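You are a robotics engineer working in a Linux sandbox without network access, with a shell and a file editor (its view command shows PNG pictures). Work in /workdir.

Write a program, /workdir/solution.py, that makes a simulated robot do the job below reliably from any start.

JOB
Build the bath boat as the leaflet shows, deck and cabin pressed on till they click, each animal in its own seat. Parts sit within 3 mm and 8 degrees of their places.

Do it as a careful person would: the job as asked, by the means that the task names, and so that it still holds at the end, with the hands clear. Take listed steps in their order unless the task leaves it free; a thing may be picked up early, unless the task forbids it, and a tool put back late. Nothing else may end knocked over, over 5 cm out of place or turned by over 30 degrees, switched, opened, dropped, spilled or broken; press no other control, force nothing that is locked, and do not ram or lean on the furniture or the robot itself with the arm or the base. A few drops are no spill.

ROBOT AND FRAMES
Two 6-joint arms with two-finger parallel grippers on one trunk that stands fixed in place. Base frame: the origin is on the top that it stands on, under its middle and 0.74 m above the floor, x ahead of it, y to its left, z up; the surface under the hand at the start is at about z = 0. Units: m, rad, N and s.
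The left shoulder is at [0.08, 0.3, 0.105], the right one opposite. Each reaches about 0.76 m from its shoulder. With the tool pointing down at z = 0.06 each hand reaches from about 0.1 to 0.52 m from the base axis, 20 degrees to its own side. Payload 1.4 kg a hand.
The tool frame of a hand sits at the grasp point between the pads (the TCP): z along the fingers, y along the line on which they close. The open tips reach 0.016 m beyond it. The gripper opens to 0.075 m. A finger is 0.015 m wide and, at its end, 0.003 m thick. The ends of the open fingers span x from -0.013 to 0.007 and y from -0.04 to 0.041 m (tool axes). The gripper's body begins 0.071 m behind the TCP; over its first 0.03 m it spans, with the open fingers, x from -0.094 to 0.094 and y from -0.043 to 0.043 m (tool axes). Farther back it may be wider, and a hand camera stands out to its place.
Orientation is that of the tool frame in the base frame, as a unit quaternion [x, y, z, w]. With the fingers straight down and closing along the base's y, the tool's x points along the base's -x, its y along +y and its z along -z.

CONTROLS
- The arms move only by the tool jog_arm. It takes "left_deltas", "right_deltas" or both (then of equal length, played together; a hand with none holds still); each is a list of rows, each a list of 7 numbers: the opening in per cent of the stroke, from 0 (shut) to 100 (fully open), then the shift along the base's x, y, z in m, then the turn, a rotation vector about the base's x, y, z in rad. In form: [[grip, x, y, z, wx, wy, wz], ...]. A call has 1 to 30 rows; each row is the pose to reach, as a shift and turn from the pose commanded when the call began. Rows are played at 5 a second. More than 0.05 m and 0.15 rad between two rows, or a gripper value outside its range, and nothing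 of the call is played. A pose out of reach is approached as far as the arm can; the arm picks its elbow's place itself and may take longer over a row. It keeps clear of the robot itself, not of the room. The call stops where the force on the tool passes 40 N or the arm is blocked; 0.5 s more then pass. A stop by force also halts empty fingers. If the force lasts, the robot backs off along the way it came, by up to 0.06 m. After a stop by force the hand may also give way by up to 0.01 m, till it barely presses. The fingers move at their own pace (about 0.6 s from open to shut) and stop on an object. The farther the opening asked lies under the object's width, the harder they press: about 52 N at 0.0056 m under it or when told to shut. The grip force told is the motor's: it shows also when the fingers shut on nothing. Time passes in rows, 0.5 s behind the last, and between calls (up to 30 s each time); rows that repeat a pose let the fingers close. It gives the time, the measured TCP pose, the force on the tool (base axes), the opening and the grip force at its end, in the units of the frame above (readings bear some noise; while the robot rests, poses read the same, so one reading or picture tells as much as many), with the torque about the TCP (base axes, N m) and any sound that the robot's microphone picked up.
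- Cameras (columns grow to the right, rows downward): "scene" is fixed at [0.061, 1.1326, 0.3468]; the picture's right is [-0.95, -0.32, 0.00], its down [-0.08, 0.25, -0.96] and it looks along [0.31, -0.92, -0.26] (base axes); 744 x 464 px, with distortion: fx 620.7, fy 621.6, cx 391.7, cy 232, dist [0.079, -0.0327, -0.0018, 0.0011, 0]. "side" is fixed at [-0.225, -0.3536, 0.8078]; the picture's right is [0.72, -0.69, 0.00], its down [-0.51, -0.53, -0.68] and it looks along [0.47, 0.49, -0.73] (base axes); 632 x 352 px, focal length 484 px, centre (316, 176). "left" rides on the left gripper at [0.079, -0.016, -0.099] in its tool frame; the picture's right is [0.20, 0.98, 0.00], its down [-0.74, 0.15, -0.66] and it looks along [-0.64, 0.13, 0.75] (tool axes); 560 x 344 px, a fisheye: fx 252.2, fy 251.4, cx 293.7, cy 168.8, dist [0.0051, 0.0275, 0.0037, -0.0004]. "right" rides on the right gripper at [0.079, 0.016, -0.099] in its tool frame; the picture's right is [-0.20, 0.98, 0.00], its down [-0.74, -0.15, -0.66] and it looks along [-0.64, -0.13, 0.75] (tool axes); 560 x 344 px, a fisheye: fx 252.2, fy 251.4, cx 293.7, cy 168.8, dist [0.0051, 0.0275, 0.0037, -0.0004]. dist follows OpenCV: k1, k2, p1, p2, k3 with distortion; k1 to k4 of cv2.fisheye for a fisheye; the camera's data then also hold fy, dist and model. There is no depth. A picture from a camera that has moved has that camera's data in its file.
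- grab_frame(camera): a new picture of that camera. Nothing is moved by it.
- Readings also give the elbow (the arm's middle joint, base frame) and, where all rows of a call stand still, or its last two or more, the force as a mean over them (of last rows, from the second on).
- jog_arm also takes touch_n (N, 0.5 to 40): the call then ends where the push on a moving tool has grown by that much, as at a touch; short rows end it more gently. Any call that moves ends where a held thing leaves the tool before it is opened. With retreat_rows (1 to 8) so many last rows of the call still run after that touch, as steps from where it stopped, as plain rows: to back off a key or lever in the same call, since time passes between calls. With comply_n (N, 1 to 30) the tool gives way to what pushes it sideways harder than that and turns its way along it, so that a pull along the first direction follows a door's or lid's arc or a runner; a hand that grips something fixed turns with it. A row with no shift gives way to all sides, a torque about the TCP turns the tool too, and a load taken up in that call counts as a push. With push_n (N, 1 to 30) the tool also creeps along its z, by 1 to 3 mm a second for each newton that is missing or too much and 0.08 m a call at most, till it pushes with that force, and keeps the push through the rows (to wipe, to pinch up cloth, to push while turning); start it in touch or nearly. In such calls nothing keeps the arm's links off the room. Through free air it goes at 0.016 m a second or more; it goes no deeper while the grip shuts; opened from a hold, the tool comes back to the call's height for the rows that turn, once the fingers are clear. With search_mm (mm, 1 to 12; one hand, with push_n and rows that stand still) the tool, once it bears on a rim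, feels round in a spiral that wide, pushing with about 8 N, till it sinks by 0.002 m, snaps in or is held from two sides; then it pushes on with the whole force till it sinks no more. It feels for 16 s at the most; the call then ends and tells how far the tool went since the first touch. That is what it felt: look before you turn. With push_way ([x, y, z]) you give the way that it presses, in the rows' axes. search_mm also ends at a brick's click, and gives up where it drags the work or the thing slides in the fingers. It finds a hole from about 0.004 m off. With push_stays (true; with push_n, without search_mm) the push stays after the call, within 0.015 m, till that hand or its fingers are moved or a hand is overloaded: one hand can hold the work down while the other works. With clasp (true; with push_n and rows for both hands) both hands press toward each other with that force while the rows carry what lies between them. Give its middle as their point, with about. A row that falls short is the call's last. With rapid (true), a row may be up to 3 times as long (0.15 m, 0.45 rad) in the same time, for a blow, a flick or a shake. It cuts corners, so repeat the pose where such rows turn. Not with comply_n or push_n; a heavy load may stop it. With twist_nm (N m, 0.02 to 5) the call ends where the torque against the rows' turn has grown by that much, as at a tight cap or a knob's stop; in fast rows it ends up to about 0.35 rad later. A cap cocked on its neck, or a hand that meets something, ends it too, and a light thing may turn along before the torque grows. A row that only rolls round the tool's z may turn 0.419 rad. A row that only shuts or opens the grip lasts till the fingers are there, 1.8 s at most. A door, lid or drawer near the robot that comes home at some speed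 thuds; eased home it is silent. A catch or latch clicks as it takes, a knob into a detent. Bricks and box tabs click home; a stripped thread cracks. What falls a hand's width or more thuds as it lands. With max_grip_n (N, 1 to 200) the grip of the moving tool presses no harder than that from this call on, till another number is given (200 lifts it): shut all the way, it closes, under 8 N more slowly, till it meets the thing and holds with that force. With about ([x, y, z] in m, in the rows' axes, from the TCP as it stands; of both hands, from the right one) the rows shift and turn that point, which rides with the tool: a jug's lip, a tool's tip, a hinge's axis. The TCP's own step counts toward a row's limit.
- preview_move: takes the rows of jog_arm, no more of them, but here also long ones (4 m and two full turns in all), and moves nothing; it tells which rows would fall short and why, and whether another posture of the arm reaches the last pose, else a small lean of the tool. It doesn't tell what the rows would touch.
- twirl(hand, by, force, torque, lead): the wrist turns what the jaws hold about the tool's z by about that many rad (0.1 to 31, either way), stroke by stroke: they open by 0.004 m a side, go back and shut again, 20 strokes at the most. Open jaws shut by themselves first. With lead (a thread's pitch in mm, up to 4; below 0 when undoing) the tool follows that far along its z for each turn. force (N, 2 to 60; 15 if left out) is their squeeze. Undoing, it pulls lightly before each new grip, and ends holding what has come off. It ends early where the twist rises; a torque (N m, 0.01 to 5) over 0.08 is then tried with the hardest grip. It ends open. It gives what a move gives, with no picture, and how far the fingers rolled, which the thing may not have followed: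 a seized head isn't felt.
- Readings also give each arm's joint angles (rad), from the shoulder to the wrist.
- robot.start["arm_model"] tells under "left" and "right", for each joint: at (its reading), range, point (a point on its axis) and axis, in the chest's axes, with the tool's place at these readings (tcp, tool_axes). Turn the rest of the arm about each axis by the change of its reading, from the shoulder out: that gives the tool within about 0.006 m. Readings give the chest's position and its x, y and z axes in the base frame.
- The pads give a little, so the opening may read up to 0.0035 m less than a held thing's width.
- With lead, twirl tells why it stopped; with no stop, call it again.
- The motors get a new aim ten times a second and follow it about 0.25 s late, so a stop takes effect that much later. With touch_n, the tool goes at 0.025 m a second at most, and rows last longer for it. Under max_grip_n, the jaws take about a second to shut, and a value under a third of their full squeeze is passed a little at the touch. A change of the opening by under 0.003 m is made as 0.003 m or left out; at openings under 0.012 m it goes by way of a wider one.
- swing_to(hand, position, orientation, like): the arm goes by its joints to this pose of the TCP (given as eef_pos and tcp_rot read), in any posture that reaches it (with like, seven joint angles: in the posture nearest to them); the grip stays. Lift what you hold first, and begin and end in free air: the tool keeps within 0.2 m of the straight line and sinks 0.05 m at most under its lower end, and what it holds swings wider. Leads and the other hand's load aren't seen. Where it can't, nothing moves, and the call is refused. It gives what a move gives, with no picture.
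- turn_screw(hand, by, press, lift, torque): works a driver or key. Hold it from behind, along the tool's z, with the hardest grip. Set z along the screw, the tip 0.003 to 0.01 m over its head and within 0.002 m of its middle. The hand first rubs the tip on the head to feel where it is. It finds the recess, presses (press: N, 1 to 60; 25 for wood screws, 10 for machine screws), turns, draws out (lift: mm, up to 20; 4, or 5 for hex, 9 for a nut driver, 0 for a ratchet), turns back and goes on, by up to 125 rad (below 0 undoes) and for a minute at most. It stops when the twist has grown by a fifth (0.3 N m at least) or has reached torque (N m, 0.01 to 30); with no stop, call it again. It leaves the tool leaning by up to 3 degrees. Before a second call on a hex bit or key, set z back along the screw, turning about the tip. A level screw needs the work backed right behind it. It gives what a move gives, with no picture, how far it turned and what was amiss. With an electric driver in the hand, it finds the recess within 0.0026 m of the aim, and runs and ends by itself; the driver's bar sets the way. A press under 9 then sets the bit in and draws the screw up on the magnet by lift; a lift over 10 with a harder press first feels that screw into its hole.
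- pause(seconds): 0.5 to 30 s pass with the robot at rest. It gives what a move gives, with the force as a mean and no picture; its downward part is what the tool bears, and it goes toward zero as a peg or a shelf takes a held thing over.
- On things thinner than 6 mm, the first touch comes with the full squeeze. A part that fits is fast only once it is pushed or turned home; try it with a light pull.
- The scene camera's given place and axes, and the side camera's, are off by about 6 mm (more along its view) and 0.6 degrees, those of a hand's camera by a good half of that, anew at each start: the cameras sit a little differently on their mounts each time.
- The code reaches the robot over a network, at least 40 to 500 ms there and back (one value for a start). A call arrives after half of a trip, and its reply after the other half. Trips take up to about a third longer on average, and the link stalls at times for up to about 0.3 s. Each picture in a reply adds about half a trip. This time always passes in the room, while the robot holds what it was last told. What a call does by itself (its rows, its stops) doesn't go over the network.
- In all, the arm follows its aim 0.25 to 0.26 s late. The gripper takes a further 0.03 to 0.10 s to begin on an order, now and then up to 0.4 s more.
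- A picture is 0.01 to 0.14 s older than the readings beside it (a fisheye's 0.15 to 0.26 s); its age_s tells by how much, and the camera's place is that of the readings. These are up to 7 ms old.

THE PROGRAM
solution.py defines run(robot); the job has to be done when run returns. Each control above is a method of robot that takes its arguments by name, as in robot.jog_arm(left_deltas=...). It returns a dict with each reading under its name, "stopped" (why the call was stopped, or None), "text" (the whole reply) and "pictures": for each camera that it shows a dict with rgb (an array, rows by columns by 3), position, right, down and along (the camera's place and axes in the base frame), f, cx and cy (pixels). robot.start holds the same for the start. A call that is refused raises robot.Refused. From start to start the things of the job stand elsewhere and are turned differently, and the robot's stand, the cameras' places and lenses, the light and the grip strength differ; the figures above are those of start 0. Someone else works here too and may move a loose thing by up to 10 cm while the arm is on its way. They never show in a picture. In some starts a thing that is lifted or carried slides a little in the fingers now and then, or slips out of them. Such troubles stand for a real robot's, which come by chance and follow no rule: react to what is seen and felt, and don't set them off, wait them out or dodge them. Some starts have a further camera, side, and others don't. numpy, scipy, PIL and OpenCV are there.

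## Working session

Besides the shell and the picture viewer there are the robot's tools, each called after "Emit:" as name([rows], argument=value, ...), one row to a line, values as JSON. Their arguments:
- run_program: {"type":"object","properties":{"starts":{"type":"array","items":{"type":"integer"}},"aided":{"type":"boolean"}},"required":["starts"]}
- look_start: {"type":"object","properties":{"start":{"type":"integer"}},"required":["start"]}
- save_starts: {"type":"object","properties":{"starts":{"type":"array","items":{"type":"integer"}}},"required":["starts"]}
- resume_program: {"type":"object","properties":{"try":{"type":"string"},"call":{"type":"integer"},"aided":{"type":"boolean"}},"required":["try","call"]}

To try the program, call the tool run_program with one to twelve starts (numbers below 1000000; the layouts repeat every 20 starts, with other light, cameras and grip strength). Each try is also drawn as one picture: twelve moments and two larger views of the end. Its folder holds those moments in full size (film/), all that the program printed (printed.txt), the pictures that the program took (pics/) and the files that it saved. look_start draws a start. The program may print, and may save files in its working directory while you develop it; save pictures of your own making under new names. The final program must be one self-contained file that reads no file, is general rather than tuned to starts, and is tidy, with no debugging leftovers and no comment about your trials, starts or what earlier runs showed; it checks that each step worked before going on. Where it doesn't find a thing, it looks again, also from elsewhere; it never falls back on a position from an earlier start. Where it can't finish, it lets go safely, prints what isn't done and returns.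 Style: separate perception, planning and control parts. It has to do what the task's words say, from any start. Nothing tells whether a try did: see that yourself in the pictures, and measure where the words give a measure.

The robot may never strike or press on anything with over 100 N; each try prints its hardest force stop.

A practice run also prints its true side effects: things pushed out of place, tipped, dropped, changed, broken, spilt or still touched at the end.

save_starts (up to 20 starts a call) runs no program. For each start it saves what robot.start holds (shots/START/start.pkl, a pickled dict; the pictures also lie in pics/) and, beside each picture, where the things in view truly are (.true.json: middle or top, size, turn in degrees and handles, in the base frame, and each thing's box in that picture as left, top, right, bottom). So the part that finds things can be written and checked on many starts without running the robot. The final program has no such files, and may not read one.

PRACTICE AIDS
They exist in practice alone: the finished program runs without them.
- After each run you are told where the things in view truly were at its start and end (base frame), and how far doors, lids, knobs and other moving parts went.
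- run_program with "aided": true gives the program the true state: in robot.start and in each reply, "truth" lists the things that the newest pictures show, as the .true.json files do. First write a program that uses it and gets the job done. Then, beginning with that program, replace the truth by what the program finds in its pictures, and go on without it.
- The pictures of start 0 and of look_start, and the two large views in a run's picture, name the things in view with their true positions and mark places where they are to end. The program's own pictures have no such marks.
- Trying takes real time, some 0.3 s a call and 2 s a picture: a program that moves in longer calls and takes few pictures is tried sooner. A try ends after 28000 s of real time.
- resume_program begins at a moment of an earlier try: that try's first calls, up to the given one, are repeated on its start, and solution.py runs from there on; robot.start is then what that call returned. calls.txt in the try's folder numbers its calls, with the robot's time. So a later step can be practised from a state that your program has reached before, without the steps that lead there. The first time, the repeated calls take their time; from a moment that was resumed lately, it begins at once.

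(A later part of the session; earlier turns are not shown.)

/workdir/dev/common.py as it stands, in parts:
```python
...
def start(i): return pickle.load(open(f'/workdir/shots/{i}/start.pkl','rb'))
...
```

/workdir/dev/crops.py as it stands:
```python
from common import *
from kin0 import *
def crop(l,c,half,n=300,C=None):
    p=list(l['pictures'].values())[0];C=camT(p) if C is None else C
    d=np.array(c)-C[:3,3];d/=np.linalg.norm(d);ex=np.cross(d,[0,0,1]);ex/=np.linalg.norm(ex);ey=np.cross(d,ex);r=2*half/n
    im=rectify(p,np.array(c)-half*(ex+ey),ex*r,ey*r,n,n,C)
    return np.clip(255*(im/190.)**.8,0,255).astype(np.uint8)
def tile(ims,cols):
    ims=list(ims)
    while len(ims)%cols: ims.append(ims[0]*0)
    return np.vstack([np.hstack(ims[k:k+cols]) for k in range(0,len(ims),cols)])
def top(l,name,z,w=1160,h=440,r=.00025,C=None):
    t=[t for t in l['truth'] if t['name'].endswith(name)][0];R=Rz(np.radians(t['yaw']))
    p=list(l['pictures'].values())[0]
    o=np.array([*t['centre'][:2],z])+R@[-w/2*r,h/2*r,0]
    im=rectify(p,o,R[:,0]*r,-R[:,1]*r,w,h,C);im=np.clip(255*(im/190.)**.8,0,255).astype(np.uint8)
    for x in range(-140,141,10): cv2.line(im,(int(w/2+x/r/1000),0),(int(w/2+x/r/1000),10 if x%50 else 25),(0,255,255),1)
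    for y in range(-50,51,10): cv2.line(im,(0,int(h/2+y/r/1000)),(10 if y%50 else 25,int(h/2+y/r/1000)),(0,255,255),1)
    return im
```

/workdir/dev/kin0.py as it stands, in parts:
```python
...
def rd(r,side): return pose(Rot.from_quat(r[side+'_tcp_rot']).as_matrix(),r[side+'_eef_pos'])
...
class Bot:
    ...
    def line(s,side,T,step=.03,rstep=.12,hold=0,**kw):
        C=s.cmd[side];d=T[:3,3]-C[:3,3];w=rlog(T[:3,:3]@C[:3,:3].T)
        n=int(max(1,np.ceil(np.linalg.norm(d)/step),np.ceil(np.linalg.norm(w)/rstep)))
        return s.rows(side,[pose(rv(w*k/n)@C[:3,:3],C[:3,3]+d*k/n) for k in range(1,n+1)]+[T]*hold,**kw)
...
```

View /workdir/dev/v/b.png

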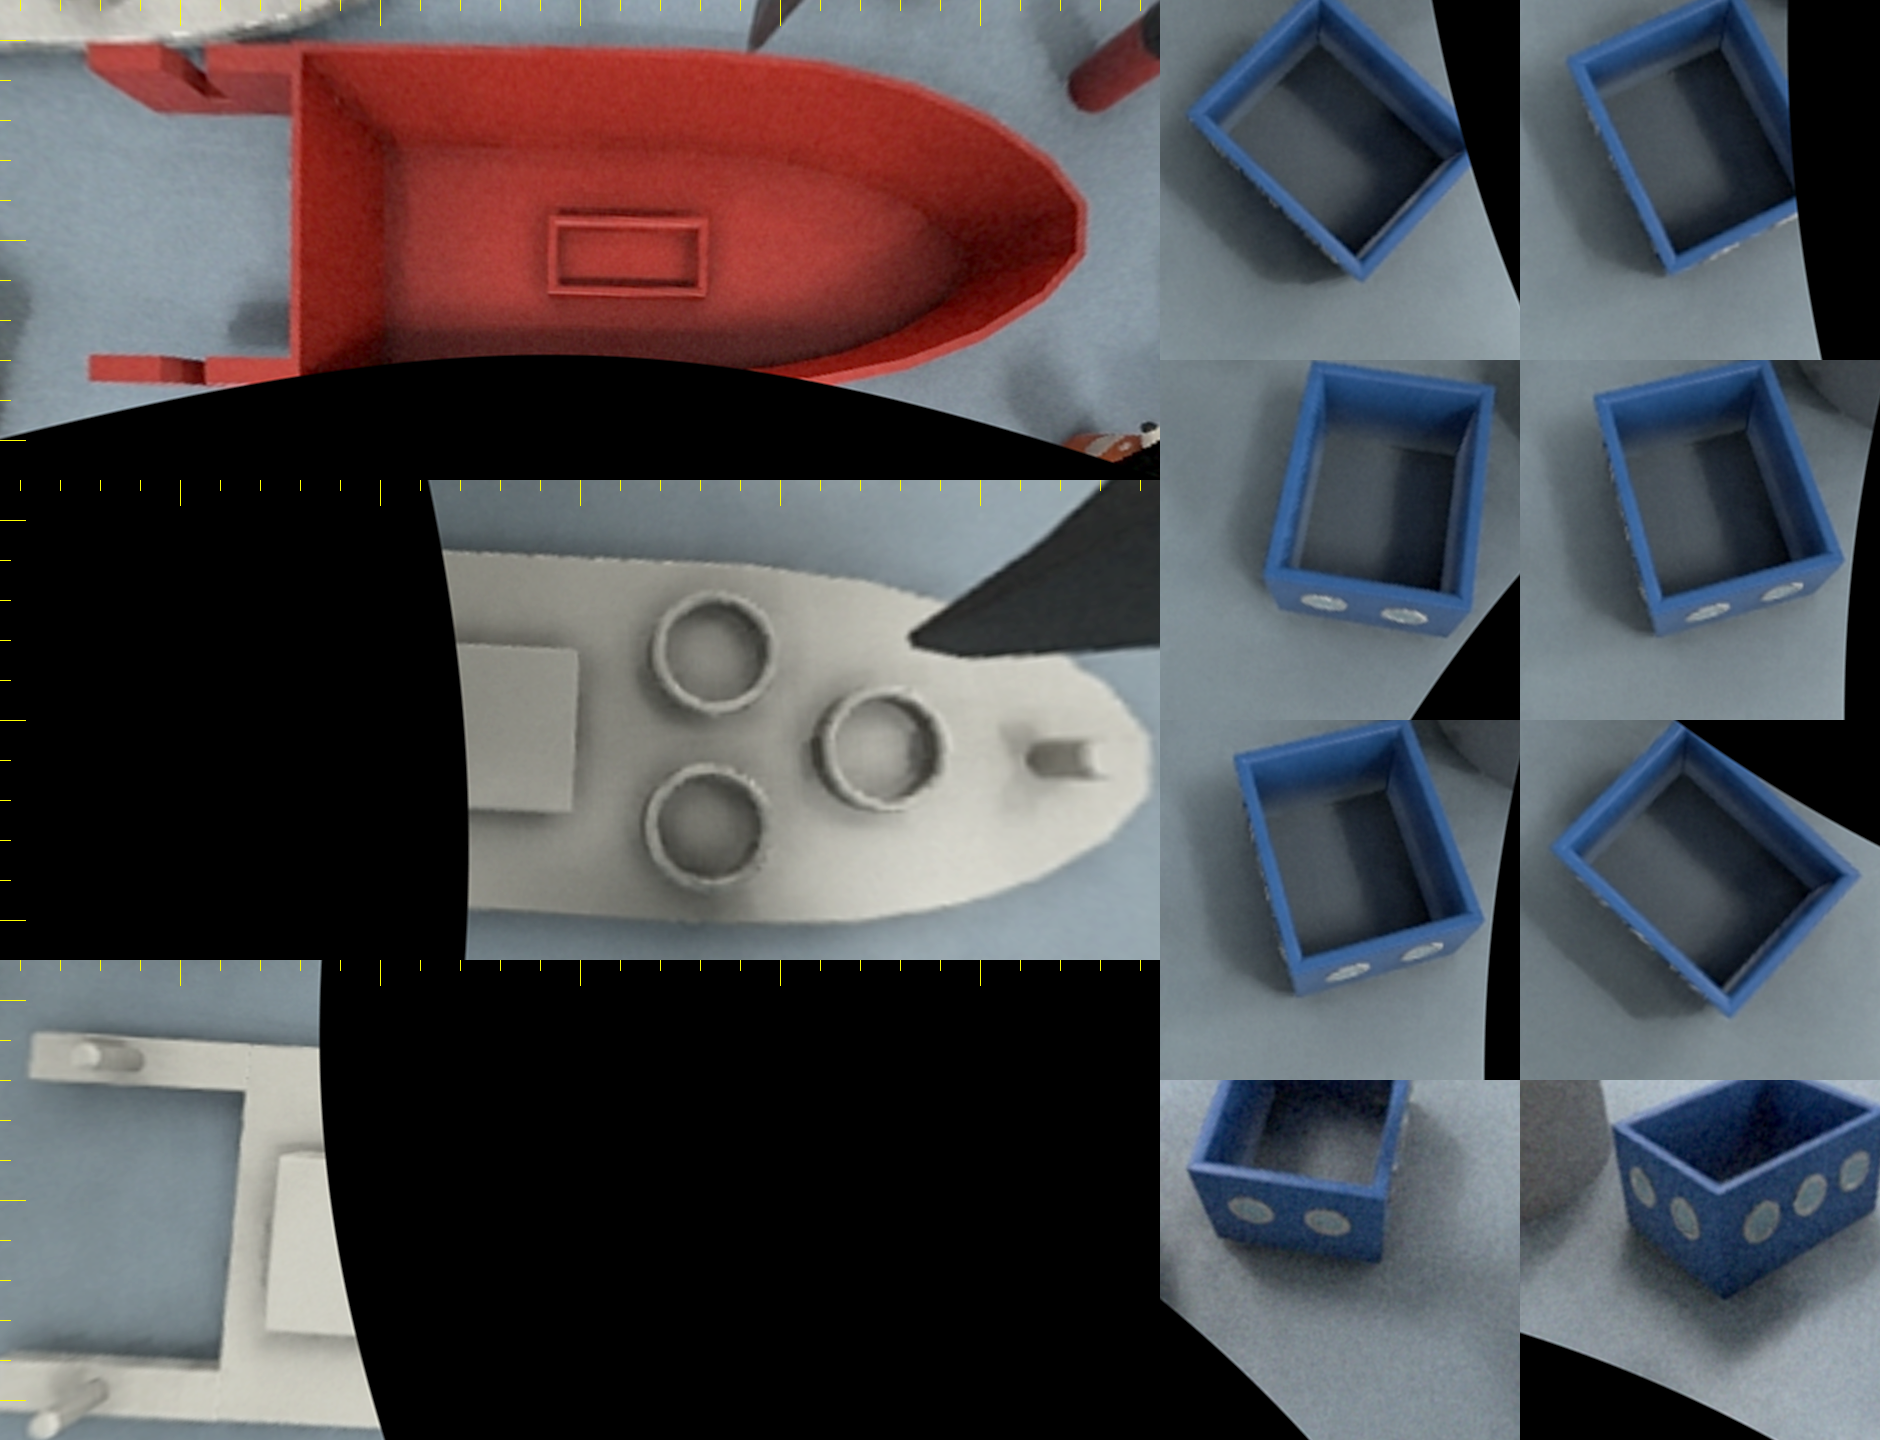

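```bash
cd /workdir; cat > src/10_maths.py <<'E'
# ======================================================================================
# Poses
# ======================================================================================

MM = 0.001
UP = np.array([0.0, 0.0, 1.0])
DOWN = np.diag([-1.0, 1.0, -1.0])


def rot_x(a):
    c, s = math.cos(a), math.sin(a)
    return np.array([[1, 0, 0], [0, c, -s], [0, s, c]])


def rot_y(a):
    c, s = math.cos(a), math.sin(a)
    return np.array([[c, 0, s], [0, 1, 0], [-s, 0, c]])


def rot_z(a):
    c, s = math.cos(a), math.sin(a)
    return np.array([[c, -s, 0], [s, c, 0], [0, 0, 1]])


def rot_exp(vector):
    return cv2.Rodrigues(np.array(vector, float))[0]


def rot_log(matrix):
    return Rotation.from_matrix(matrix).as_rotvec()


def pose(rotation=None, position=(0, 0, 0)):
    result = np.eye(4)
    if rotation is not None:
        result[:3, :3] = rotation
    result[:3, 3] = position
    return result


def shift(x=0.0, y=0.0, z=0.0):
    return pose(None, (x, y, z))


def invert(frame):
    return pose(frame[:3, :3].T, -frame[:3, :3].T @ frame[:3, 3])


def carry(frame, points):
    """Points given in `frame`, expressed in the frame's parent."""
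    return np.asarray(points) @ frame[:3, :3].T + frame[:3, 3]


def nudge(frame, step):
    """Shift and turn a frame about its own origin, along its parent's axes."""
    return pose(rot_exp(step[3:]) @ frame[:3, :3], frame[:3, 3] + step[:3])


def difference(to, start):
    """The step for which nudge(start, step) is `to`."""
    return np.r_[to[:3, 3] - start[:3, 3], rot_log(to[:3, :3] @ start[:3, :3].T)]


def norm(vectors):
    return np.linalg.norm(vectors, axis=-1)


def unit(vectors):
    vectors = np.asarray(vectors, float)
    return vectors / (norm(vectors)[..., None] + 1e-15)


def wrap(angle):
    return (angle + np.pi) % (2 * np.pi) - np.pi


def heading(frame):
    return math.atan2(frame[1, 0], frame[0, 0])


def turn_onto(a, b):
    """The smallest rotation that takes direction a to direction b."""
    axis = np.cross(a, b)
    if norm(axis) < 1e-9:
        axis = np.cross(a, np.eye(3)[np.argmin(np.abs(a))])
    return rot_exp(unit(axis) * math.acos(np.clip(unit(a) @ unit(b), -1, 1)))


E
cat > src/20_mesh.py <<'E'
# ======================================================================================
# Perception: meshes
# ======================================================================================

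(TABLE, RED, WHITE, YELLOW, LEMON, OCHRE, BROWN, ORANGE, GREEN, BLUE, PURPLE, BLACK, STEEL,
 GLASS) = range(14)


def loft(rings, paint, tube=False):
    """A solid skinned over a stack of outlines (mm); a tube joins its last to its first."""
    rings = np.array(rings, float)
    if tube:
        rings = np.concatenate([rings, rings[:1]])
    else:
        ends = rings[[0, -1]].mean(1, keepdims=True) * np.ones_like(rings[:2])
        rings = np.concatenate([ends[:1], rings, ends[1:]])
    index = np.arange(rings[..., 0].size).reshape(rings.shape[:2])
    a, b = index[:-1], np.roll(index[:-1], -1, 1)
    c, d = np.roll(index[1:], -1, 1), index[1:]
    faces = np.stack([np.stack([a, b, c], -1), np.stack([a, c, d], -1)], 2).reshape(-1, 3)
    return rings.reshape(-1, 3), faces, np.repeat(np.broadcast_to(paint, a.shape).ravel(), 2)


def at_height(outline, z):
    return np.c_[outline, np.full(len(outline), z)]


def rectangle(x0, x1, y0, y1):
    return np.array([(x0, y0), (x1, y0), (x1, y1), (x0, y1)], float)


def centred(length, width, x=0.0):
    return rectangle(x - length / 2, x + length / 2, -width / 2, width / 2)


def prism(outline, z0, z1, paint):
    return loft([at_height(outline, z0), at_height(outline, z1)], paint)


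def hollow(outer, inner, z0, z1, paint):
    return loft([at_height(outer, z0), at_height(outer, z1), at_height(inner, z1),
                 at_height(inner, z0)], paint, tube=True)


def lathe(profile, paint, at=(0, 0, 0), sides=20, tube=False):
    """A solid of revolution from (radius, height) pairs."""
    angles = np.arange(sides) * 2 * np.pi / sides
    circle = np.c_[np.cos(angles), np.sin(angles)]
    return loft([at_height(circle * r, z) + at for r, z in profile], paint, tube)


def ball(centre, radii, paint, sides=16):
    angles = np.linspace(0, np.pi, sides // 2 + 1)[1:-1]
    corners, faces, paints = lathe(np.c_[np.sin(angles), -np.cos(angles)], paint, sides=sides)
    corners[:sides, 2], corners[-sides:, 2] = -1, 1
    return corners * radii + centre, faces, paints


def placed(solid, rotation, position=(0, 0, 0)):
    return solid[0] @ rotation.T + position, solid[1], solid[2]


def rod(start, end, radii, paint, sides=8):
    way = np.subtract(end, start)
    solid = lathe([(radii[0], 0), (radii[1], norm(way))], paint, sides=sides)
    return placed(solid, turn_onto(UP, way), start)


def mirrored(half):
    """The whole of an outline of which the port half is given from stern to bow."""
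    half = np.array(half, float)
    return np.concatenate([half * [1, -1], half[::-1]])


class Mesh:
    """A painted triangle mesh, with points along every edge that can show in a picture."""

    def __init__(self, solids, spacing=2.0):
        corners, faces, paints, count = [], [], [], 0
        for points, triangles, paint in solids:
            _, first, same = np.unique(points.round(4) + 0.0, axis=0, return_index=True,
                                       return_inverse=True)
            triangles = first[same.ravel()][triangles]
            real = np.all(triangles != np.roll(triangles, 1, 1), 1)
            triangles = triangles[real]
            if np.linalg.det(points[triangles] - points.mean(0)).sum() < 0:
                triangles = triangles[:, ::-1]
            corners.append(points * MM)
            faces.append(triangles + count)
            paints.append(paint[real])
            count += len(points)
        self.corners, self.faces = np.concatenate(corners), np.concatenate(faces)
        self.paints = np.concatenate(paints)
        a, b, c = self.corners[self.faces].transpose(1, 0, 2)
        across = np.cross(b - a, c - a)
        self.normals, self.areas = unit(across), norm(across) / 2
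        self.levels = np.sum(self.normals * a, 1)
        self.low, self.high = self.corners.min(0), self.corners.max(0)
        self.middle = (self.low + self.high) / 2
        self.radius = norm(self.corners - self.middle).max()
        self._sample_edges(spacing * MM)

    def _sample_edges(self, spacing):
        ends = np.sort(np.stack([self.faces, np.roll(self.faces, -1, 1)], -1).reshape(-1, 2), 1)
        order = np.lexsort(ends.T)
        ends, sides = ends[order][::2], (order // 3).reshape(-1, 2)
        bend = np.sum(self.normals[sides[:, 0]] * self.normals[sides[:, 1]], 1)
        border = self.paints[sides[:, 0]] != self.paints[sides[:, 1]]
        way = self.corners[ends[:, 1]] - self.corners[ends[:, 0]]
        counts = np.where((bend < 0.9998) | border, np.ceil(norm(way) / spacing), 0).astype(int)
        edge = np.repeat(np.arange(len(ends)), counts)
        share = (np.arange(len(edge)) - (np.cumsum(counts) - counts)[edge] + 0.5) / counts[edge]
        self.edge_ends, self.edge_share = ends[edge], share
        self.edge_points = self.corners[ends[edge, 0]] + way[edge] * share[:, None]
        self.edge_ways = way[edge] / counts[edge, None]
        self.edge_faces = sides[edge]
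        self.edge_sharp = ((bend < 0.6) | border)[edge]

    def outline_samples(self, eye):
        """Indices of the edge points that are a crease or an outline as seen from `eye`."""
        front = (self.normals @ eye > self.levels)[self.edge_faces]
        return np.flatnonzero((front[:, 0] != front[:, 1]) | (front[:, 0] & self.edge_sharp))

    def cast(self, eye, rays):
        """Distance and paint of the first face that each unit ray from `eye` meets."""
        depth, paint = np.full(len(rays), np.inf), np.full(len(rays), TABLE)
        offset = self.middle - eye
        reach = offset @ offset - self.radius ** 2
        near = np.flatnonzero(rays @ offset > math.sqrt(reach) if reach > 0 else depth > 0)
        front = np.flatnonzero(self.normals @ eye > self.levels + 1e-9)
        if len(near) == 0 or len(front) == 0:
            return depth, paint
        corners = self.corners[self.faces[front]] - eye
        walls = unit(np.cross(np.roll(corners, -1, 1), corners)).astype(np.float32)
        walls = np.ascontiguousarray(walls.transpose(1, 2, 0))
        for begin in range(0, len(near), 512):
            chunk = near[begin:begin + 512]
            some = rays[chunk].astype(np.float32)
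            inside = np.minimum(np.minimum(some @ walls[0], some @ walls[1]), some @ walls[2])
            ray, face = np.divmod(np.flatnonzero(inside > -1e-7), len(front))
            ray, face = chunk[ray], front[face]
            far = ((self.levels[face] - self.normals[face] @ eye)
                   / np.minimum(np.sum(self.normals[face] * rays[ray], 1), -1e-9))
            order = np.argsort(-far)
            depth[ray[order]], paint[ray[order]] = far[order], self.paints[face[order]]
        return depth, paint


E
cat > dev/shapes.py <<'E'
PAR=dict(
hull=dict(xt=-78,y0=46,y1=45.5,y2=44,y3=41,y4=35.5,y5=27,y6=17,y7=4,xb=132.5,sx=.93,sy=.82,xtb=-76,wall=2.5,floor=3,fx=0,fl=45.5,fw=19.5,ft=2.5,fz=9,ay=39,ao=46,az=20,xs=-107.5,sw=4,sc=7,sz=27,scz=36,xe=-132.5),
deck=dict(xt=-78,y0=46,y1=45.5,y2=44,y3=41,y4=35.5,y5=27,y6=17,y7=4,xb=133,z0=7,z1=10.5,ay=34,xe=-133,bx=-40,bl=54,bw=42,bz=20,px=-106,py=40,pr=3,pz=25,sx1=23,sy1=21.5,sx2=66,ro=15,ri=12,rz=16,qx=107,qr=4.5,qz=26,lip=4),
ballast=dict(l=44,w=18,h=16),
wheel=dict(r=22,y1=18,y0=15.5,hr=6,hy=36,ar=3,ay=45,pr=21.5,pt=1),
hood=dict(l=52,w=92,h=16,hx=5,hy=40,hr=3.5),
cabin=dict(l=60,w=48,h=34,t=2.7,pz=20,pr=5.5,px=17,py=11),
roof=dict(l=68,w=54,z0=7,z1=12,pl=53,pw=41,px=21,pr=4.7,pz=24,mr=2.7,mz=24),
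funnel=dict(r=8.2,rb=8.7,zb=26,h=34,ri=5.3),
mast=dict(r=8,z1=12,z2=15,pr=3,bz=63.5,br=4.5,fx=-25,fz0=44,fz1=59,fzt=50),
buoy=dict(R=10.5,r=5),
lion=dict(r=11,z1=21,r2=7,z2=26,hz=36,hr=11,mx=-1,mR=12,mr=4.7,sx=8.5,sz=33,nx=12.5,nz=34.5,ex=9.5,ey=4.5,ez=39),
fox=dict(r=11,z1=21,r2=7,z2=26,hz=35,hr=11,ex0=0,ey0=6.5,ez0=43,ex1=0,ey1=9,ez1=55,er=4,sz=33,sr=5,nx=18,nz=32,ex=9.5,ey=4.5,ez=38,bz=14),
giraffe=dict(r=11,z1=17,r2=6.5,z2=22,nr=6,hx=0,hz=52,hr=11,sx=11,sz=49,sa=6,sb=5,sc=4.5,ax=-1,ay=13,az=56,ox=0,oy=4.5,oz=68,ex=9,ey=5,ez=55),
)
STN=(0,25,48,68,88,107,122)
def half(p,xt=None): return np.array([(p['xt'] if xt is None else xt,p['y0'])]+[(x,p['y%d'%i]) for i,x in enumerate(STN)]+[(p['xb'],p['y7'])])
def inset(o,d):
    t=unit(np.roll(o,-1,0)-o);n=np.c_[-t[:,1],t[:,0]];m=np.roll(n,1,0)
    return o+d*(n+m)/(1+np.sum(n*m,1))[:,None]
SIDEWAYS=rot_x(np.pi/2)
def s_hull(p):
    top=mirrored(half(p));bot=top*[p['sx'],p['sy']];bot[[0,-1],0]=p['xtb']
    fl=bot+(top-bot)*p['floor']/40
    S=[loft([at_height(bot,0),at_height(top,40),at_height(inset(top,p['wall']),40),at_height(inset(fl,p['wall']),p['floor'])],RED),
       hollow(centred(p['fl']+2*p['ft'],p['fw']+2*p['ft'],p['fx']),centred(p['fl'],p['fw'],p['fx']),p['floor'],p['fz'],RED)]
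    xs=p['xs']
    prof=[(p['xe'],p['az']),(xs,p['az']),(p['xt']+1,p['az']),(p['xt']+1,40),(xs+p['sc'],40),(xs+p['sw'],p['scz']),(xs+p['sw'],p['sz']),(xs-p['sw'],p['sz']),(xs-p['sw'],p['scz']),(xs-p['sc'],40),(p['xe'],40)]
    for s in (1,-1): S.append(placed(slab(prof,s*p['ay'],s*p['ao'],RED),SIDEWAYS))
    return S
def slab(outline,z0,z1,paint):
    o=np.array(outline,float);n=len(o);left=list(range(n));T=[]
    def area(a,b,c): return (b[0]-a[0])*(c[1]-a[1])-(b[1]-a[1])*(c[0]-a[0])
    while len(left)>2:
        for k in range(len(left)):
            i=[left[k-2],left[k-1],left[k]];a,b,c=o[i]
            if area(a,b,c)>1e-6 and not any(min(area(a,b,o[j]),area(b,c,o[j]),area(c,a,o[j]))>=0 for j in left if j not in i):
                T.append(i);left.remove(i[1]);break
        else: raise ValueError
    T=np.array(T);a=np.arange(n);b=np.roll(a,-1)
    F=np.concatenate([T[:,::-1],T+n,np.c_[a,b,b+n],np.c_[a,b+n,a+n]])
    return np.concatenate([at_height(o,z0),at_height(o,z1)]),F,np.full(len(F),paint)
def s_deck(p):
    h=half(p);o=mirrored([(p['xt'],p['ay']),(p['xe'],p['ay']),(p['xe'],p['y0'])]+list(h[1:]))
    S=[slab(o,p['z0'],p['z1'],WHITE),prism(inset(mirrored(h),p['lip']),0,p['z0'],WHITE),prism(centred(p['bl'],p['bw'],p['bx']),p['z1'],p['bz'],WHITE),
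       lathe([(p['qr'],p['z1']),(p['qr'],p['qz'])],WHITE,(p['qx'],0,0),16)]
    for s in (1,-1): S.append(lathe([(p['pr'],p['z1']),(p['pr'],p['pz'])],WHITE,(p['px'],s*p['py'],0),12))
    for x,y in [(p['sx1'],p['sy1']),(p['sx1'],-p['sy1']),(p['sx2'],0)]:
        S.append(lathe([(p['ro'],p['z1']),(p['ro'],p['rz']),(p['ri'],p['rz']),(p['ri'],p['z1'])],WHITE,(x,y,0),24,True))
    return S
def s_ballast(p): return [prism(centred(p['l'],p['w']),0,p['h'],STEEL)]
def s_wheel(p):
    h=[(p['ar'],p['ay']),(p['ar'],p['hy']),(p['hr'],p['hy']),(p['hr'],p['y1']),(p['r'],p['y1']),(p['r'],p['y0']),(p['pr']-1,p['y0'])]
    return [placed(lathe([(r,-y) for r,y in h]+h[::-1],YELLOW,sides=28),SIDEWAYS,(0,0,22))]
def s_hood(p):
    return [prism(centred(p['l'],p['w']),0,p['h'],GREEN)]+[lathe([(p['hr'],p['h']-1),(p['hr'],p['h']+.05)],BLACK,(p['hx'],s*p['hy'],0),12) for s in (1,-1)]
def s_cabin(p):
    S=[hollow(centred(p['l'],p['w']),centred(p['l']-2*p['t'],p['w']-2*p['t']),0,p['h'],BLUE)]
    for s in (1,-1):
        for x in (-p['px'],0,p['px']): S.append(rod((x,s*(p['w']/2-1),p['pz']),(x,s*(p['w']/2+.3),p['pz']),(p['pr'],)*2,GLASS,12))
        for y in (-p['py'],p['py']): S.append(rod((s*(p['l']/2-1),y,p['pz']),(s*(p['l']/2+.3),y,p['pz']),(p['pr'],)*2,GLASS,12))
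    return S
def s_roof(p):
    return [prism(centred(p['l'],p['w']),p['z0'],p['z1'],WHITE),prism(centred(p['pl'],p['pw']),0,p['z0'],WHITE),lathe([(p['mr'],p['z1']),(p['mr'],p['mz'])],WHITE,sides=12)]+[lathe([(p['pr'],p['z1']),(p['pr'],p['pz'])],WHITE,(s*p['px'],0,0),16) for s in (1,-1)]
def s_funnel(p):
    return [lathe([(p['r'],0),(p['r'],p['zb']),(p['rb'],p['zb']),(p['rb'],p['h']),(p['ri'],p['h']),(p['ri'],0)],np.array([RED,BLACK,BLACK,BLACK,BLACK,RED])[:,None],sides=24,tube=True)]
def s_mast(p):
    return [lathe([(p['r'],0),(p['r'],p['z1']),(p['pr'],p['z2']),(p['pr'],p['bz'])],YELLOW),ball((0,0,p['bz']),p['br'],YELLOW,12),
            placed(prism([(0,p['fz0']),(0,p['fz1']),(p['fx'],p['fzt'])],-.7,.7,PURPLE),SIDEWAYS)]
def s_buoy(p):
    a=np.arange(12)*np.pi/6
    return [placed(lathe(np.c_[p['R']+p['r']*np.cos(a),5+p['r']*np.sin(a)],np.where(np.arange(24)//3%2,WHITE,ORANGE),sides=24,tube=True),rot_z(p.get('ph',0)))]
def body(p,paint): return lathe([(p['r'],0),(p['r'],p['z1']),(p['r2'],p['z2'])],paint,sides=24)
def eyes(p): return [ball((p['ex'],s*p['ey'],p['ez']),1.4,BLACK,6) for s in (1,-1)]
def s_lion(p):
    S=[body(p,OCHRE),ball((0,0,p['hz']),p['hr'],OCHRE),ball((p['sx'],0,p['sz']),(3.5,5,3.8),WHITE,10),ball((p['nx'],0,p['nz']),1.7,BLACK,6)]+eyes(p)
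    a=np.arange(8)*np.pi/4
    return S+[placed(lathe(np.c_[p['mR']+p['mr']*np.cos(a),p['mr']*np.sin(a)],BROWN,sides=16,tube=True),rot_y(np.pi/2),(p['mx'],0,p['hz']))]
def s_fox(p):
    S=[body(p,ORANGE),ball((0,0,p['hz']),p['hr'],ORANGE),rod((8,0,p['sz']),(p['nx']-1,0,p['nz']),(p['sr'],1.2),WHITE,10),ball((p['nx']-.5,0,p['nz']),1.6,BLACK,6),ball((9.3,0,p['bz']),(2,5.5,4),WHITE,10)]+eyes(p)
    return S+[rod((p['ex0'],s*p['ey0'],p['ez0']),(p['ex1'],s*p['ey1'],p['ez1']),(p['er'],.3),ORANGE) for s in (1,-1)]
def s_giraffe(p):
    S=[lathe([(p['r'],0),(p['r'],p['z1']),(p['r2'],p['z2']),(p['nr'],p['hz']-7)],LEMON,sides=24),ball((p['hx'],0,p['hz']),p['hr'],LEMON),ball((p['sx'],0,p['sz']),(p['sa'],p['sb'],p['sc']),WHITE,10)]+eyes(p)
    for s in (1,-1): S+=[ball((p['ax'],s*p['ay'],p['az']),(1.5,3.5,2),LEMON,8),rod((p['ox'],s*p['oy']*.8,p['oz']-8),(p['ox'],s*p['oy'],p['oz']),(1.3,1.3),BROWN,6),ball((p['ox'],s*p['oy'],p['oz']),2,BROWN,6)]
    return S
def solids(name,p=None): return globals()['s_'+name](PAR[name] if p is None else p)
E
cat > src/00_header.py <<'E'
import itertools
import math

import cv2
import numpy as np
from scipy import ndimage
from scipy.spatial import ConvexHull, cKDTree
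from scipy.spatial.transform import Rotation

E
cd dev; cat > load.py <<'E'
import pickle,json,glob,time,os,sys
def _load(*files):
    for f in files: exec(compile(open('/workdir/'+f).read(),f,'exec'),globals())
_load('src/00_header.py','src/10_maths.py','src/20_mesh.py')
np.set_printoptions(precision=4,suppress=True,linewidth=170)
E
python3 - <<'E'
import load;load._load('dev/shapes.py')
from load import *
for n in PAR:
    t=time.time();m=Mesh(solids(n));print(n,len(m.faces),len(m.edge_points),m.low,m.high,round(time.time()-t,3))
# fingers: triangulate from openings
from crops import *
L=pickle.load(open('../runs/004_start13/log.pkl','rb'))
g=lambda l:np.clip(255*(list(l['pictures'].values())[0]['rgb'][:,:,::-1]/160.)**.7,0,255).astype(np.uint8)
ims=[]
for k in (0,6,1,7):
    im=cv2.resize(g(L[k])[110:344,110:460],None,fx=2.6,fy=2.6,interpolation=cv2.INTER_CUBIC)
    for x in range(120,460,20): cv2.putText(im,str(x),(int((x-110+.5)*2.6),12),0,.35,(0,0,255));cv2.line(im,(int((x-110+.5)*2.6),0),(int((x-110+.5)*2.6),20),(0,0,255))
    for y in range(120,344,20): cv2.putText(im,str(y),(0,int((y-110+.5)*2.6)),0,.35,(0,0,255));cv2.line(im,(0,int((y-110+.5)*2.6)),(20,int((y-110+.5)*2.6)),(0,0,255))
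    ims.append(im)
cv2.imwrite('v/c.png',tile(ims,2))
E
```

```text
hull 256 2819 [-0.1325 -0.046   0.    ] [0.1325 0.046  0.04  ] 0.004
deck 908 3050 [-0.133 -0.046  0.   ] [0.133 0.046 0.026] 0.005
ballast 16 156 [-0.022 -0.009  0.   ] [0.022 0.009 0.016] 0.001
wheel 784 2072 [-0.022 -0.045  0.   ] [0.022 0.045 0.044] 0.002
hood 112 392 [-0.026 -0.046  0.   ] [0.026  0.046  0.0161] 0.001
cabin 512 1152 [-0.0303 -0.0243  0.    ] [0.0303 0.0243 0.034 ] 0.005
roof 208 816 [-0.034 -0.027  0.   ] [0.034 0.027 0.024] 0.002
funnel 288 1056 [-0.0087 -0.0087  0.    ] [0.0087 0.0087 0.034 ] 0.001
mast 292 1113 [-0.025 -0.008  0.   ] [0.008 0.008 0.068] 0.002
buoy 576 1104 [-0.0155 -0.0155  0.    ] [0.0155 0.0155 0.01  ] 0.001
lion 776 1930 [-0.011  -0.0167  0.    ] [0.014  0.0167 0.0527] 0.003
fox 624 1554 [-0.011 -0.011  0.   ] [0.0189 0.011  0.0551] 0.004
giraffe 736 1869 [-0.011  -0.0165  0.    ] [0.0167 0.0165 0.07  ] 0.004
```

View /workdir/dev/v/c.png

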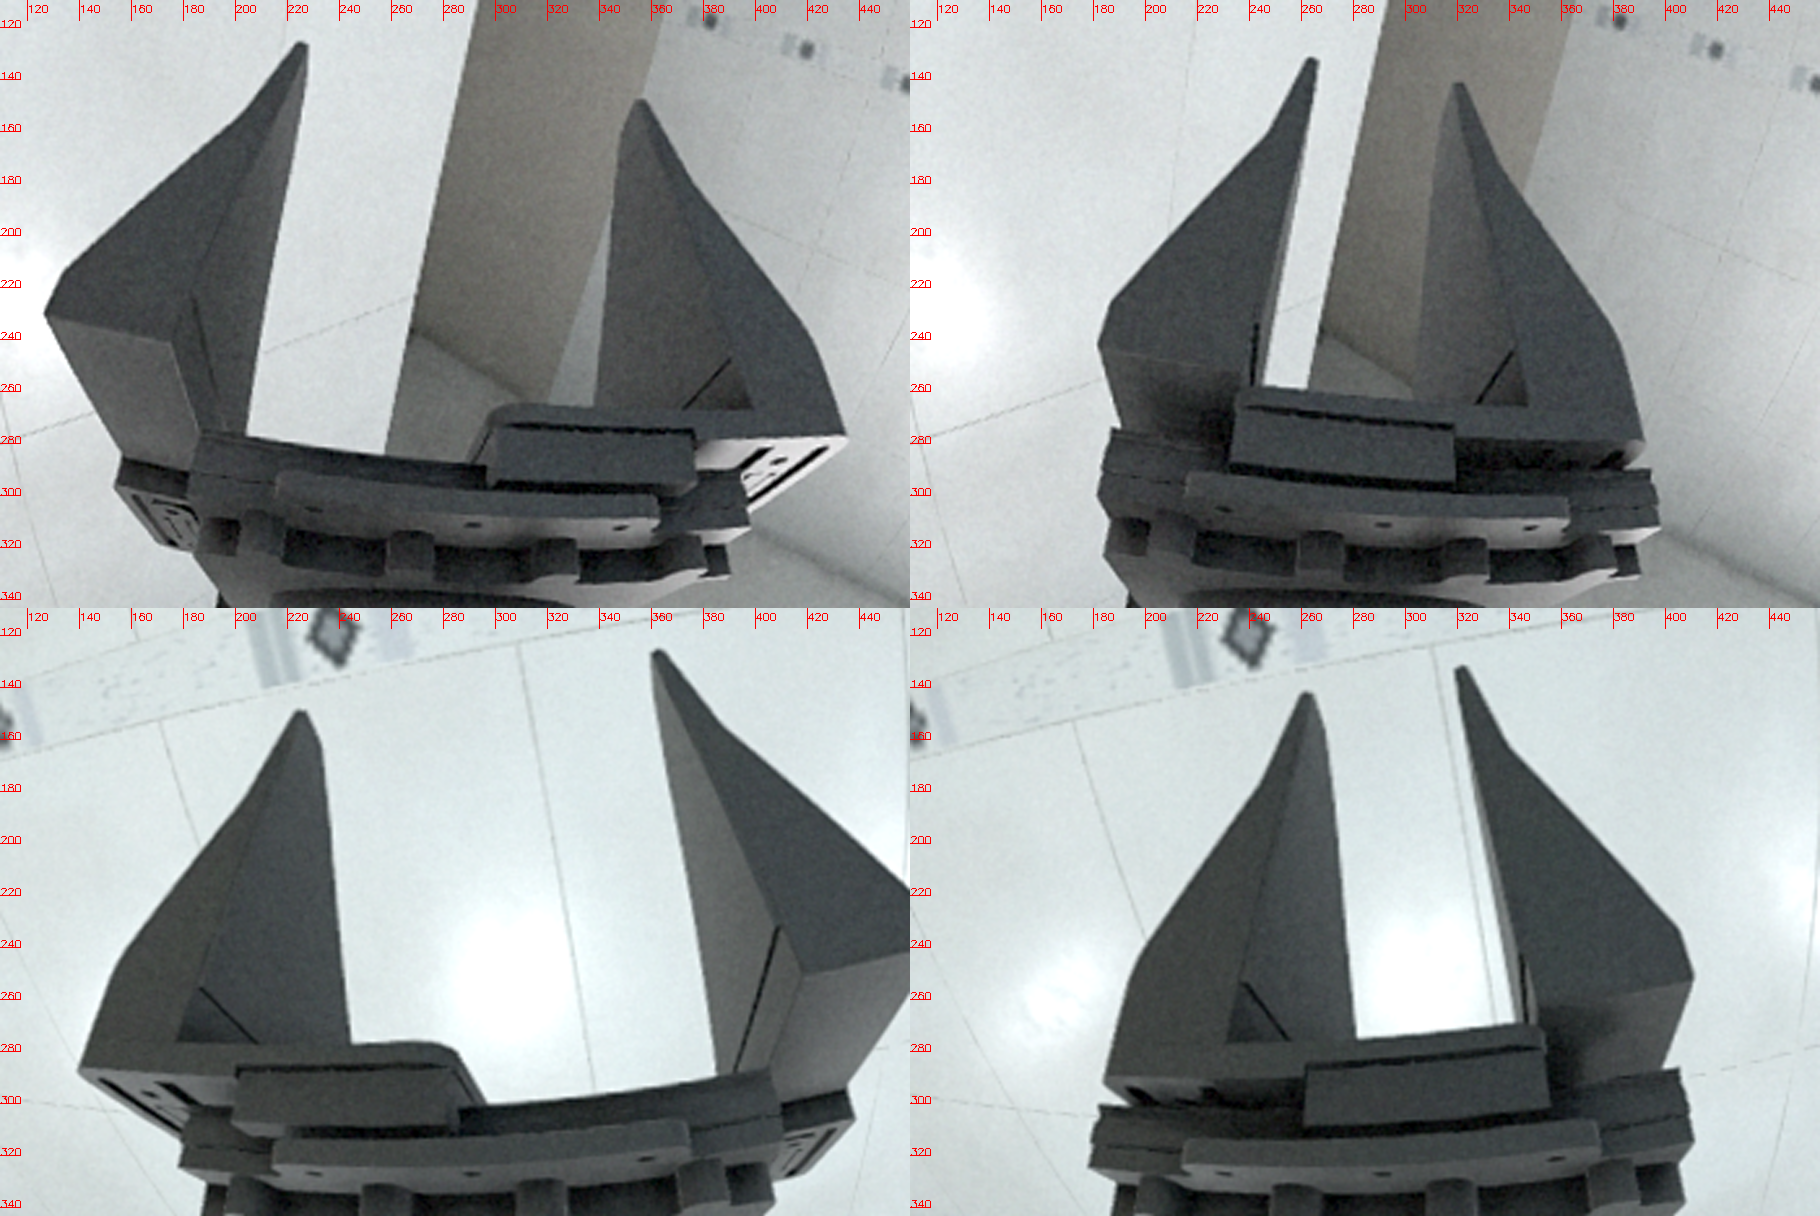

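```bash
cd /workdir; cat > src/30_view.py <<'E'
# ======================================================================================
# Perception: pictures, colours and edges
# ======================================================================================


def colour_features(colour):
    """Two chromaticities and the log brightness of colours given relative to the table's."""
    total = colour.sum(-1) + 0.06
    return np.stack([(colour[..., 0] - colour[..., 1]) / total,
                     (colour[..., 2] - colour[..., 1]) / total, np.log(total / 3)], -1)


def colour_misfit(features, paint):
    """Squared Mahalanobis distance of colour features from a paint."""
    gap = features - PAINT_MEAN[paint]
    return np.einsum("...i,...ij,...j->...", gap, PAINT_SHARPNESS[paint], gap)


class View:
    """One picture with its lens and the pose that its camera is believed to have had."""

    def __init__(self, picture):
        self.rgb = np.asarray(picture["rgb"], np.float32)
        self.height, self.width = self.rgb.shape[:2]
        self.fisheye = picture.get("model") == "fisheye"
        self.focal = np.array([picture["f"], picture.get("fy", picture["f"])], float)
        self.centre = np.array([picture["cx"], picture["cy"]], float) - PIXEL_CENTRE
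        self.bend = np.array(picture.get("dist", np.zeros(5)), float)
        axes = np.array([picture["right"], picture["down"], picture["along"]], float).T
        self.pose = pose(Rotation.from_matrix(axes).as_matrix(), picture["position"])
        self.colour = self.rgb / 128

    def project(self, points):
        """Pixels of points given in the camera's frame."""
        k = self.bend
        if self.fisheye:
            off_axis = norm(points[..., :2]) + 1e-12
            angle = np.arctan2(off_axis, points[..., 2])
            a2 = angle * angle
            scale = angle * (1 + a2 * (k[0] + a2 * (k[1] + a2 * (k[2] + a2 * k[3])))) / off_axis
            return points[..., :2] * scale[..., None] * self.focal + self.centre
        depth = np.maximum(points[..., 2], 0.8 * norm(points[..., :2]) + 1e-9)
        x, y = points[..., 0] / depth, points[..., 1] / depth
        r2 = x * x + y * y
        scale = 1 + r2 * (k[0] + r2 * (k[1] + r2 * k[4]))
        flat = np.stack([x * scale + 2 * k[2] * x * y + k[3] * (r2 + 2 * x * x),
                         y * scale + 2 * k[3] * x * y + k[2] * (r2 + 2 * y * y)], -1)
        return flat * self.focal + self.centre

    def rays(self, pixels):
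        """Unit rays through pixels, in the camera's frame."""
        flat = (np.asarray(pixels, float) - self.centre) / self.focal
        for _ in range(6):
            if self.fisheye:
                angle = norm(flat)[..., None]
                rays = np.concatenate([flat * np.sinc(angle / np.pi), np.cos(angle)], -1)
            else:
                rays = unit(np.concatenate([flat, np.ones_like(flat[..., :1])], -1))
            flat = flat + 0.85 * (pixels - self.project(rays)) / self.focal
        return rays

    def shows(self, pixels, border=2):
        inside = np.all((pixels > border) & (pixels < [self.width - 1 - border,
                                                       self.height - 1 - border]), -1)
        return inside & (norm(pixels - self.centre) < (LENS_CIRCLE if self.fisheye else 1e4))

    def pixels(self, points):
        return self.project(carry(invert(self.pose), points))

    def sample(self, pixels, image=None):
        image = self.colour if image is None else image
        grid = pixels.reshape(-1, pixels.shape[-2], 2).astype(np.float32)
        values = cv2.remap(image, grid, None, cv2.INTER_LINEAR, borderMode=cv2.BORDER_REPLICATE)
        return values.reshape(pixels.shape[:-1] + image.shape[2:])


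def cast_scene(bodies, eye, rays):
    """Distance, paint and index of the first of the (mesh, pose) bodies along each ray."""
    depth, paint = np.full(len(rays), np.inf), np.full(len(rays), TABLE)
    owner = np.full(len(rays), -1)
    for index, (mesh, frame) in enumerate(bodies):
        far, met = mesh.cast((eye - frame[:3, 3]) @ frame[:3, :3], rays @ frame[:3, :3])
        nearer = far < depth
        depth[nearer], paint[nearer], owner[nearer] = far[nearer], met[nearer], index
    return depth, paint, owner


class Edges:
    """The edges that one body should show in a view, and the likely matches of each."""

    def __init__(self, view, bodies, index, reach, most=500):
        mesh, frame = bodies[index]
        self.view = view
        in_camera = invert(view.pose) @ frame
        chosen = mesh.outline_samples(invert(in_camera)[:3, 3])
        points = carry(in_camera, mesh.edge_points[chosen])
        pixels = view.project(points)
        along = view.project(points + mesh.edge_ways[chosen] @ in_camera[:3, :3].T) - pixels
        keep = np.flatnonzero(view.shows(pixels, 4) & (norm(along) > 0.3))
        thinning = max(len(keep) / most, 1)
        keep = keep[np.arange(0, len(keep), thinning).astype(int)]
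        chosen, points, pixels, along = chosen[keep], points[keep], pixels[keep], along[keep]
        across = unit(along) @ [[0, 1], [-1, 0]]
        keep, paints = self._visible(bodies, index, points, pixels, across)
        self.chosen, self.pixels, self.across = chosen[keep], pixels[keep], across[keep]
        self.points, self.paints = mesh.edge_points[self.chosen], paints[keep]
        self.weights = np.minimum(norm(along[keep]) * thinning, 6) / 4
        self._match(reach)

    def _visible(self, bodies, index, points, pixels, across):
        beside = pixels[:, None] + across[:, None] * np.array([-0.7, 0.7, -2.5, 2.5])[:, None]
        rays = self.view.rays(beside.reshape(-1, 2)) @ self.view.pose[:3, :3].T
        depth, paint, owner = (a.reshape(-1, 4)
                               for a in cast_scene(bodies, self.view.pose[:3, 3], rays))
        distance = norm(points)[:, None]
        behind, slack = depth - distance, 0.012 * distance + 0.5 * MM
        own = (owner == index) & (np.abs(behind) < 3 * slack)
        covered = (behind < -slack) & ((owner != index) | (behind < -3 * slack))
        flush = (paint[:, 0] == paint[:, 1]) & np.all(behind[:, :2] < -0.3 * slack, 1)
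        keep = own[:, :2].any(1) & ~covered[:, :2].any(1) & ~flush
        keep &= ~np.any(covered[:, 2:] & (owner[:, 2:] != index), 1)
        return keep, paint[:, :2]

    def _match(self, reach):
        """Up to three candidate offsets across each edge, with their plausibility."""
        count = len(self.points)
        self.offsets, self.scores = np.zeros((count, 3)), np.zeros((count, 3))
        if count == 0:
            return
        steps = np.arange(-2 * math.ceil(reach) - 4, 2 * math.ceil(reach) + 5) / 2
        along = self.across @ [[0, 1], [-1, 0]]
        line = self.pixels[:, None] + self.across[:, None] * steps[:, None]
        profile = sum(self.view.sample(line + along[:, None] * k) for k in (-1.2, 0, 1.2)) / 3
        slope = norm(ndimage.correlate1d(profile, [-0.25, -0.5, -0.5, 0, 0.5, 0.5, 0.25], 1))
        below, peak, above = slope[:, 3:-5], slope[:, 4:-4], slope[:, 5:-3]
        row, at = np.nonzero((peak > below) & (peak >= above) & (peak > 0.025))
        below, peak, above = below[row, at], peak[row, at], above[row, at]
        offset = steps[at + 4] + 0.25 * (above - below) / (2 * peak - below - above)
        seen = colour_features(np.stack([profile[row, at], profile[row, at + 8]], 1))
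        paints = self.paints[row]
        likeness = 1 / (1 + colour_misfit(seen, paints) / 25)
        likeness = np.where(paints == TABLE, np.maximum(likeness, 0.5), likeness).prod(1)
        expected = (PAINT_MEAN[paints[:, 1]] - PAINT_MEAN[paints[:, 0]]) * [1, 1, 0.1]
        change = (seen[:, 1] - seen[:, 0]) * [1, 1, 0.1]
        agreement = np.sum(change * expected, 1) / (np.sum(expected ** 2, 1) + 1e-9)
        agreement = np.where(paints[:, 0] == paints[:, 1], 0.6, np.clip(1.6 * agreement, 0, 1))
        agreement = np.where(np.any(paints == STEEL, 1), np.maximum(agreement, 0.5), agreement)
        score, offsets = np.zeros((2, count, len(steps)))
        score[row, at] = agreement ** 2 * likeness * peak ** 2 / (peak ** 2 + 0.08 ** 2)
        offsets[row, at] = offset
        best = np.argsort(-score * np.exp(-0.5 * (np.roll(steps, -4) / reach) ** 2), 1)[:, :3]
        self.offsets = np.take_along_axis(offsets, best, 1)
        self.scores = np.take_along_axis(score, best, 1)

    def pull(self, in_camera, spread):
        """Residuals (px), their weights, and their gradients by each point in the camera."""
        points = carry(in_camera, self.points)
        probes = self.view.project(points[:, None] + np.r_[np.zeros((1, 3)), np.eye(3) * 1e-6])
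        moved = np.sum((probes - self.pixels[:, None]) * self.across[:, None], 2)
        gaps = self.offsets - moved[:, :1]
        belief = self.scores * np.exp(-0.5 * (gaps / spread) ** 2)
        total = belief.sum(1)
        residuals = np.sum(belief * gaps, 1) / (total + 1e-12)
        weights = self.weights * total / (total + 0.08) * np.sqrt(self.scores.max(1))
        return residuals, weights, (moved[:, 1:] - moved[:, :1]) * 1e6, points

    def support(self, in_camera):
        """The share of the expected edges that the picture bears out."""
        return self.pull(in_camera, 0.8)[1].sum() / (self.weights.sum() + 1e-9)


E
cd dev; cat > pal0.py <<'E'
PIXEL_CENTRE=0.0;LENS_CIRCLE=283
_pal=np.array([(112,130,146),(140,35,30),(165,163,157),(140,112,22),(160,142,35),(135,95,28),(95,45,28),(160,62,25),(55,115,55),(30,60,115),(80,45,115),(45,45,46),(105,108,112),(120,135,142)],float)
PAINT_MEAN=colour_features(_pal/_pal[0])
_sd=np.array([(.02,.02,.3),(.09,.04,.4),(.025,.025,.3),(.04,.07,.4),(.04,.07,.4),(.04,.07,.4),(.08,.05,.4),(.07,.05,.4),(.07,.07,.4),(.04,.06,.4),(.06,.06,.4),(.04,.04,.4),(.03,.03,.6),(.04,.04,.4)])
PAINT_SHARPNESS=np.array([np.diag(1/s**2) for s in _sd])
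def balance(v):
    s=cv2.blur(v.rgb,(5,5))[::4,::4];px=np.stack(np.meshgrid(np.arange(0,v.width,4),np.arange(0,v.height,4)),-1).astype(float)
    r=v.rays(px)@v.pose[:3,:3].T;ok=v.shows(px)&(r[...,2]<-.3)&(s.mean(-1)>45)
    s=s[ok];f=colour_features(s/128)[:,:2];b=f[:,1]-f[:,0];k=(b>.01)&(b<.16)&(abs(f[:,0]+f[:,1])<.06)
    s=s[k];f=f[k];m=np.median(f,0)
    for _ in range(4): k=norm(f-m)<.02;m=f[k].mean(0)
    v.white=np.median(s[k],0);v.colour=v.rgb/v.white
E
python3 - <<'E'
import load;load._load('src/30_view.py','dev/pal0.py','dev/shapes.py')
from load import *
from kin0 import rd
L=pickle.load(open('../runs/004_start13/log.pkl','rb'))
for k,s in ((0,'left'),(1,'right')):
    v=View(L[k]['pictures'][s]);M=invert(rd(L[k]['read'],s))@v.pose;print(M)
v=View(L[0]['pictures']['left']);M=invert(rd(L[0]['read'],'left'))@v.pose
def tri(a,b,sg):
    r=v.rays((np.array([a,b])+.5)/2.6+110-.5)@M[:3,:3].T;o=np.array([M[:3,3]-[0,sg*.0375,0],M[:3,3]-[0,sg*.015,0]])
    A=sum(np.eye(3)-np.outer(x,x) for x in r);P=np.linalg.solve(A,sum((np.eye(3)-np.outer(x,x))@c for x,c in zip(r,o)));return P*1000
for n,a,b,sg in [('tip',(304,42),(402,58),-1),('kink',(245,118),(360,131),-1),('sh',(63,272),(201,302),-1),('cor',(45,315),(189,347),-1),('inn',(172,343),(342,362),-1),('tip',(641,98),(549,83),1),('back',(622,130),(532,120),1),('kink',(695,192),(592,170),1),('sh',(808,332),(707,335),1),('cor',(847,435),(736,442),1),('rackend',(497,407),(330,388),1),('rackin',(752,409),(620,405),1)]:
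    print(n,tri(a,b,sg))
g=v.rgb.mean(-1);yy,xx=np.nonzero(g<12);r=np.hypot(xx-v.centre[0],yy-v.centre[1]);k=(xx<60)|(xx>500);print(np.percentile(r[k],[0,.5,2]))
E
```

```text
[[ 0.2029 -0.7396 -0.6418  0.0792]
 [ 0.9792  0.1527  0.1335 -0.0163]
 [-0.0007 -0.6555  0.7552 -0.0988]
 [ 0.      0.      0.      1.    ]]
[[-0.2031 -0.7375 -0.6441  0.0786]
 [ 0.9792 -0.1539 -0.1325  0.0165]
 [-0.0014 -0.6576  0.7534 -0.0989]
 [ 0.      0.      0.      1.    ]]
tip [-1.5889 -1.9592 25.1304]
kink [-1.4466 -7.5089 -3.4073]
sh [ -0.0114 -25.2528 -47.2735]
cor [ -0.2624 -24.9898 -54.9112]
inn [  4.5122  -3.5863 -56.7003]
tip [ 0.0533  1.5125 22.9309]
back [-10.1411   0.1693  22.3319]
kink [ 1.4905  6.8144 -7.9106]
sh [ -3.9958  26.5101 -38.5194]
cor [ -1.3008  25.0346 -61.0361]
rackend [  0.2302 -34.8538 -57.7179]
rackin [  0.5962   5.5746 -56.4098]
[298.4328 298.9623 299.2817]
```

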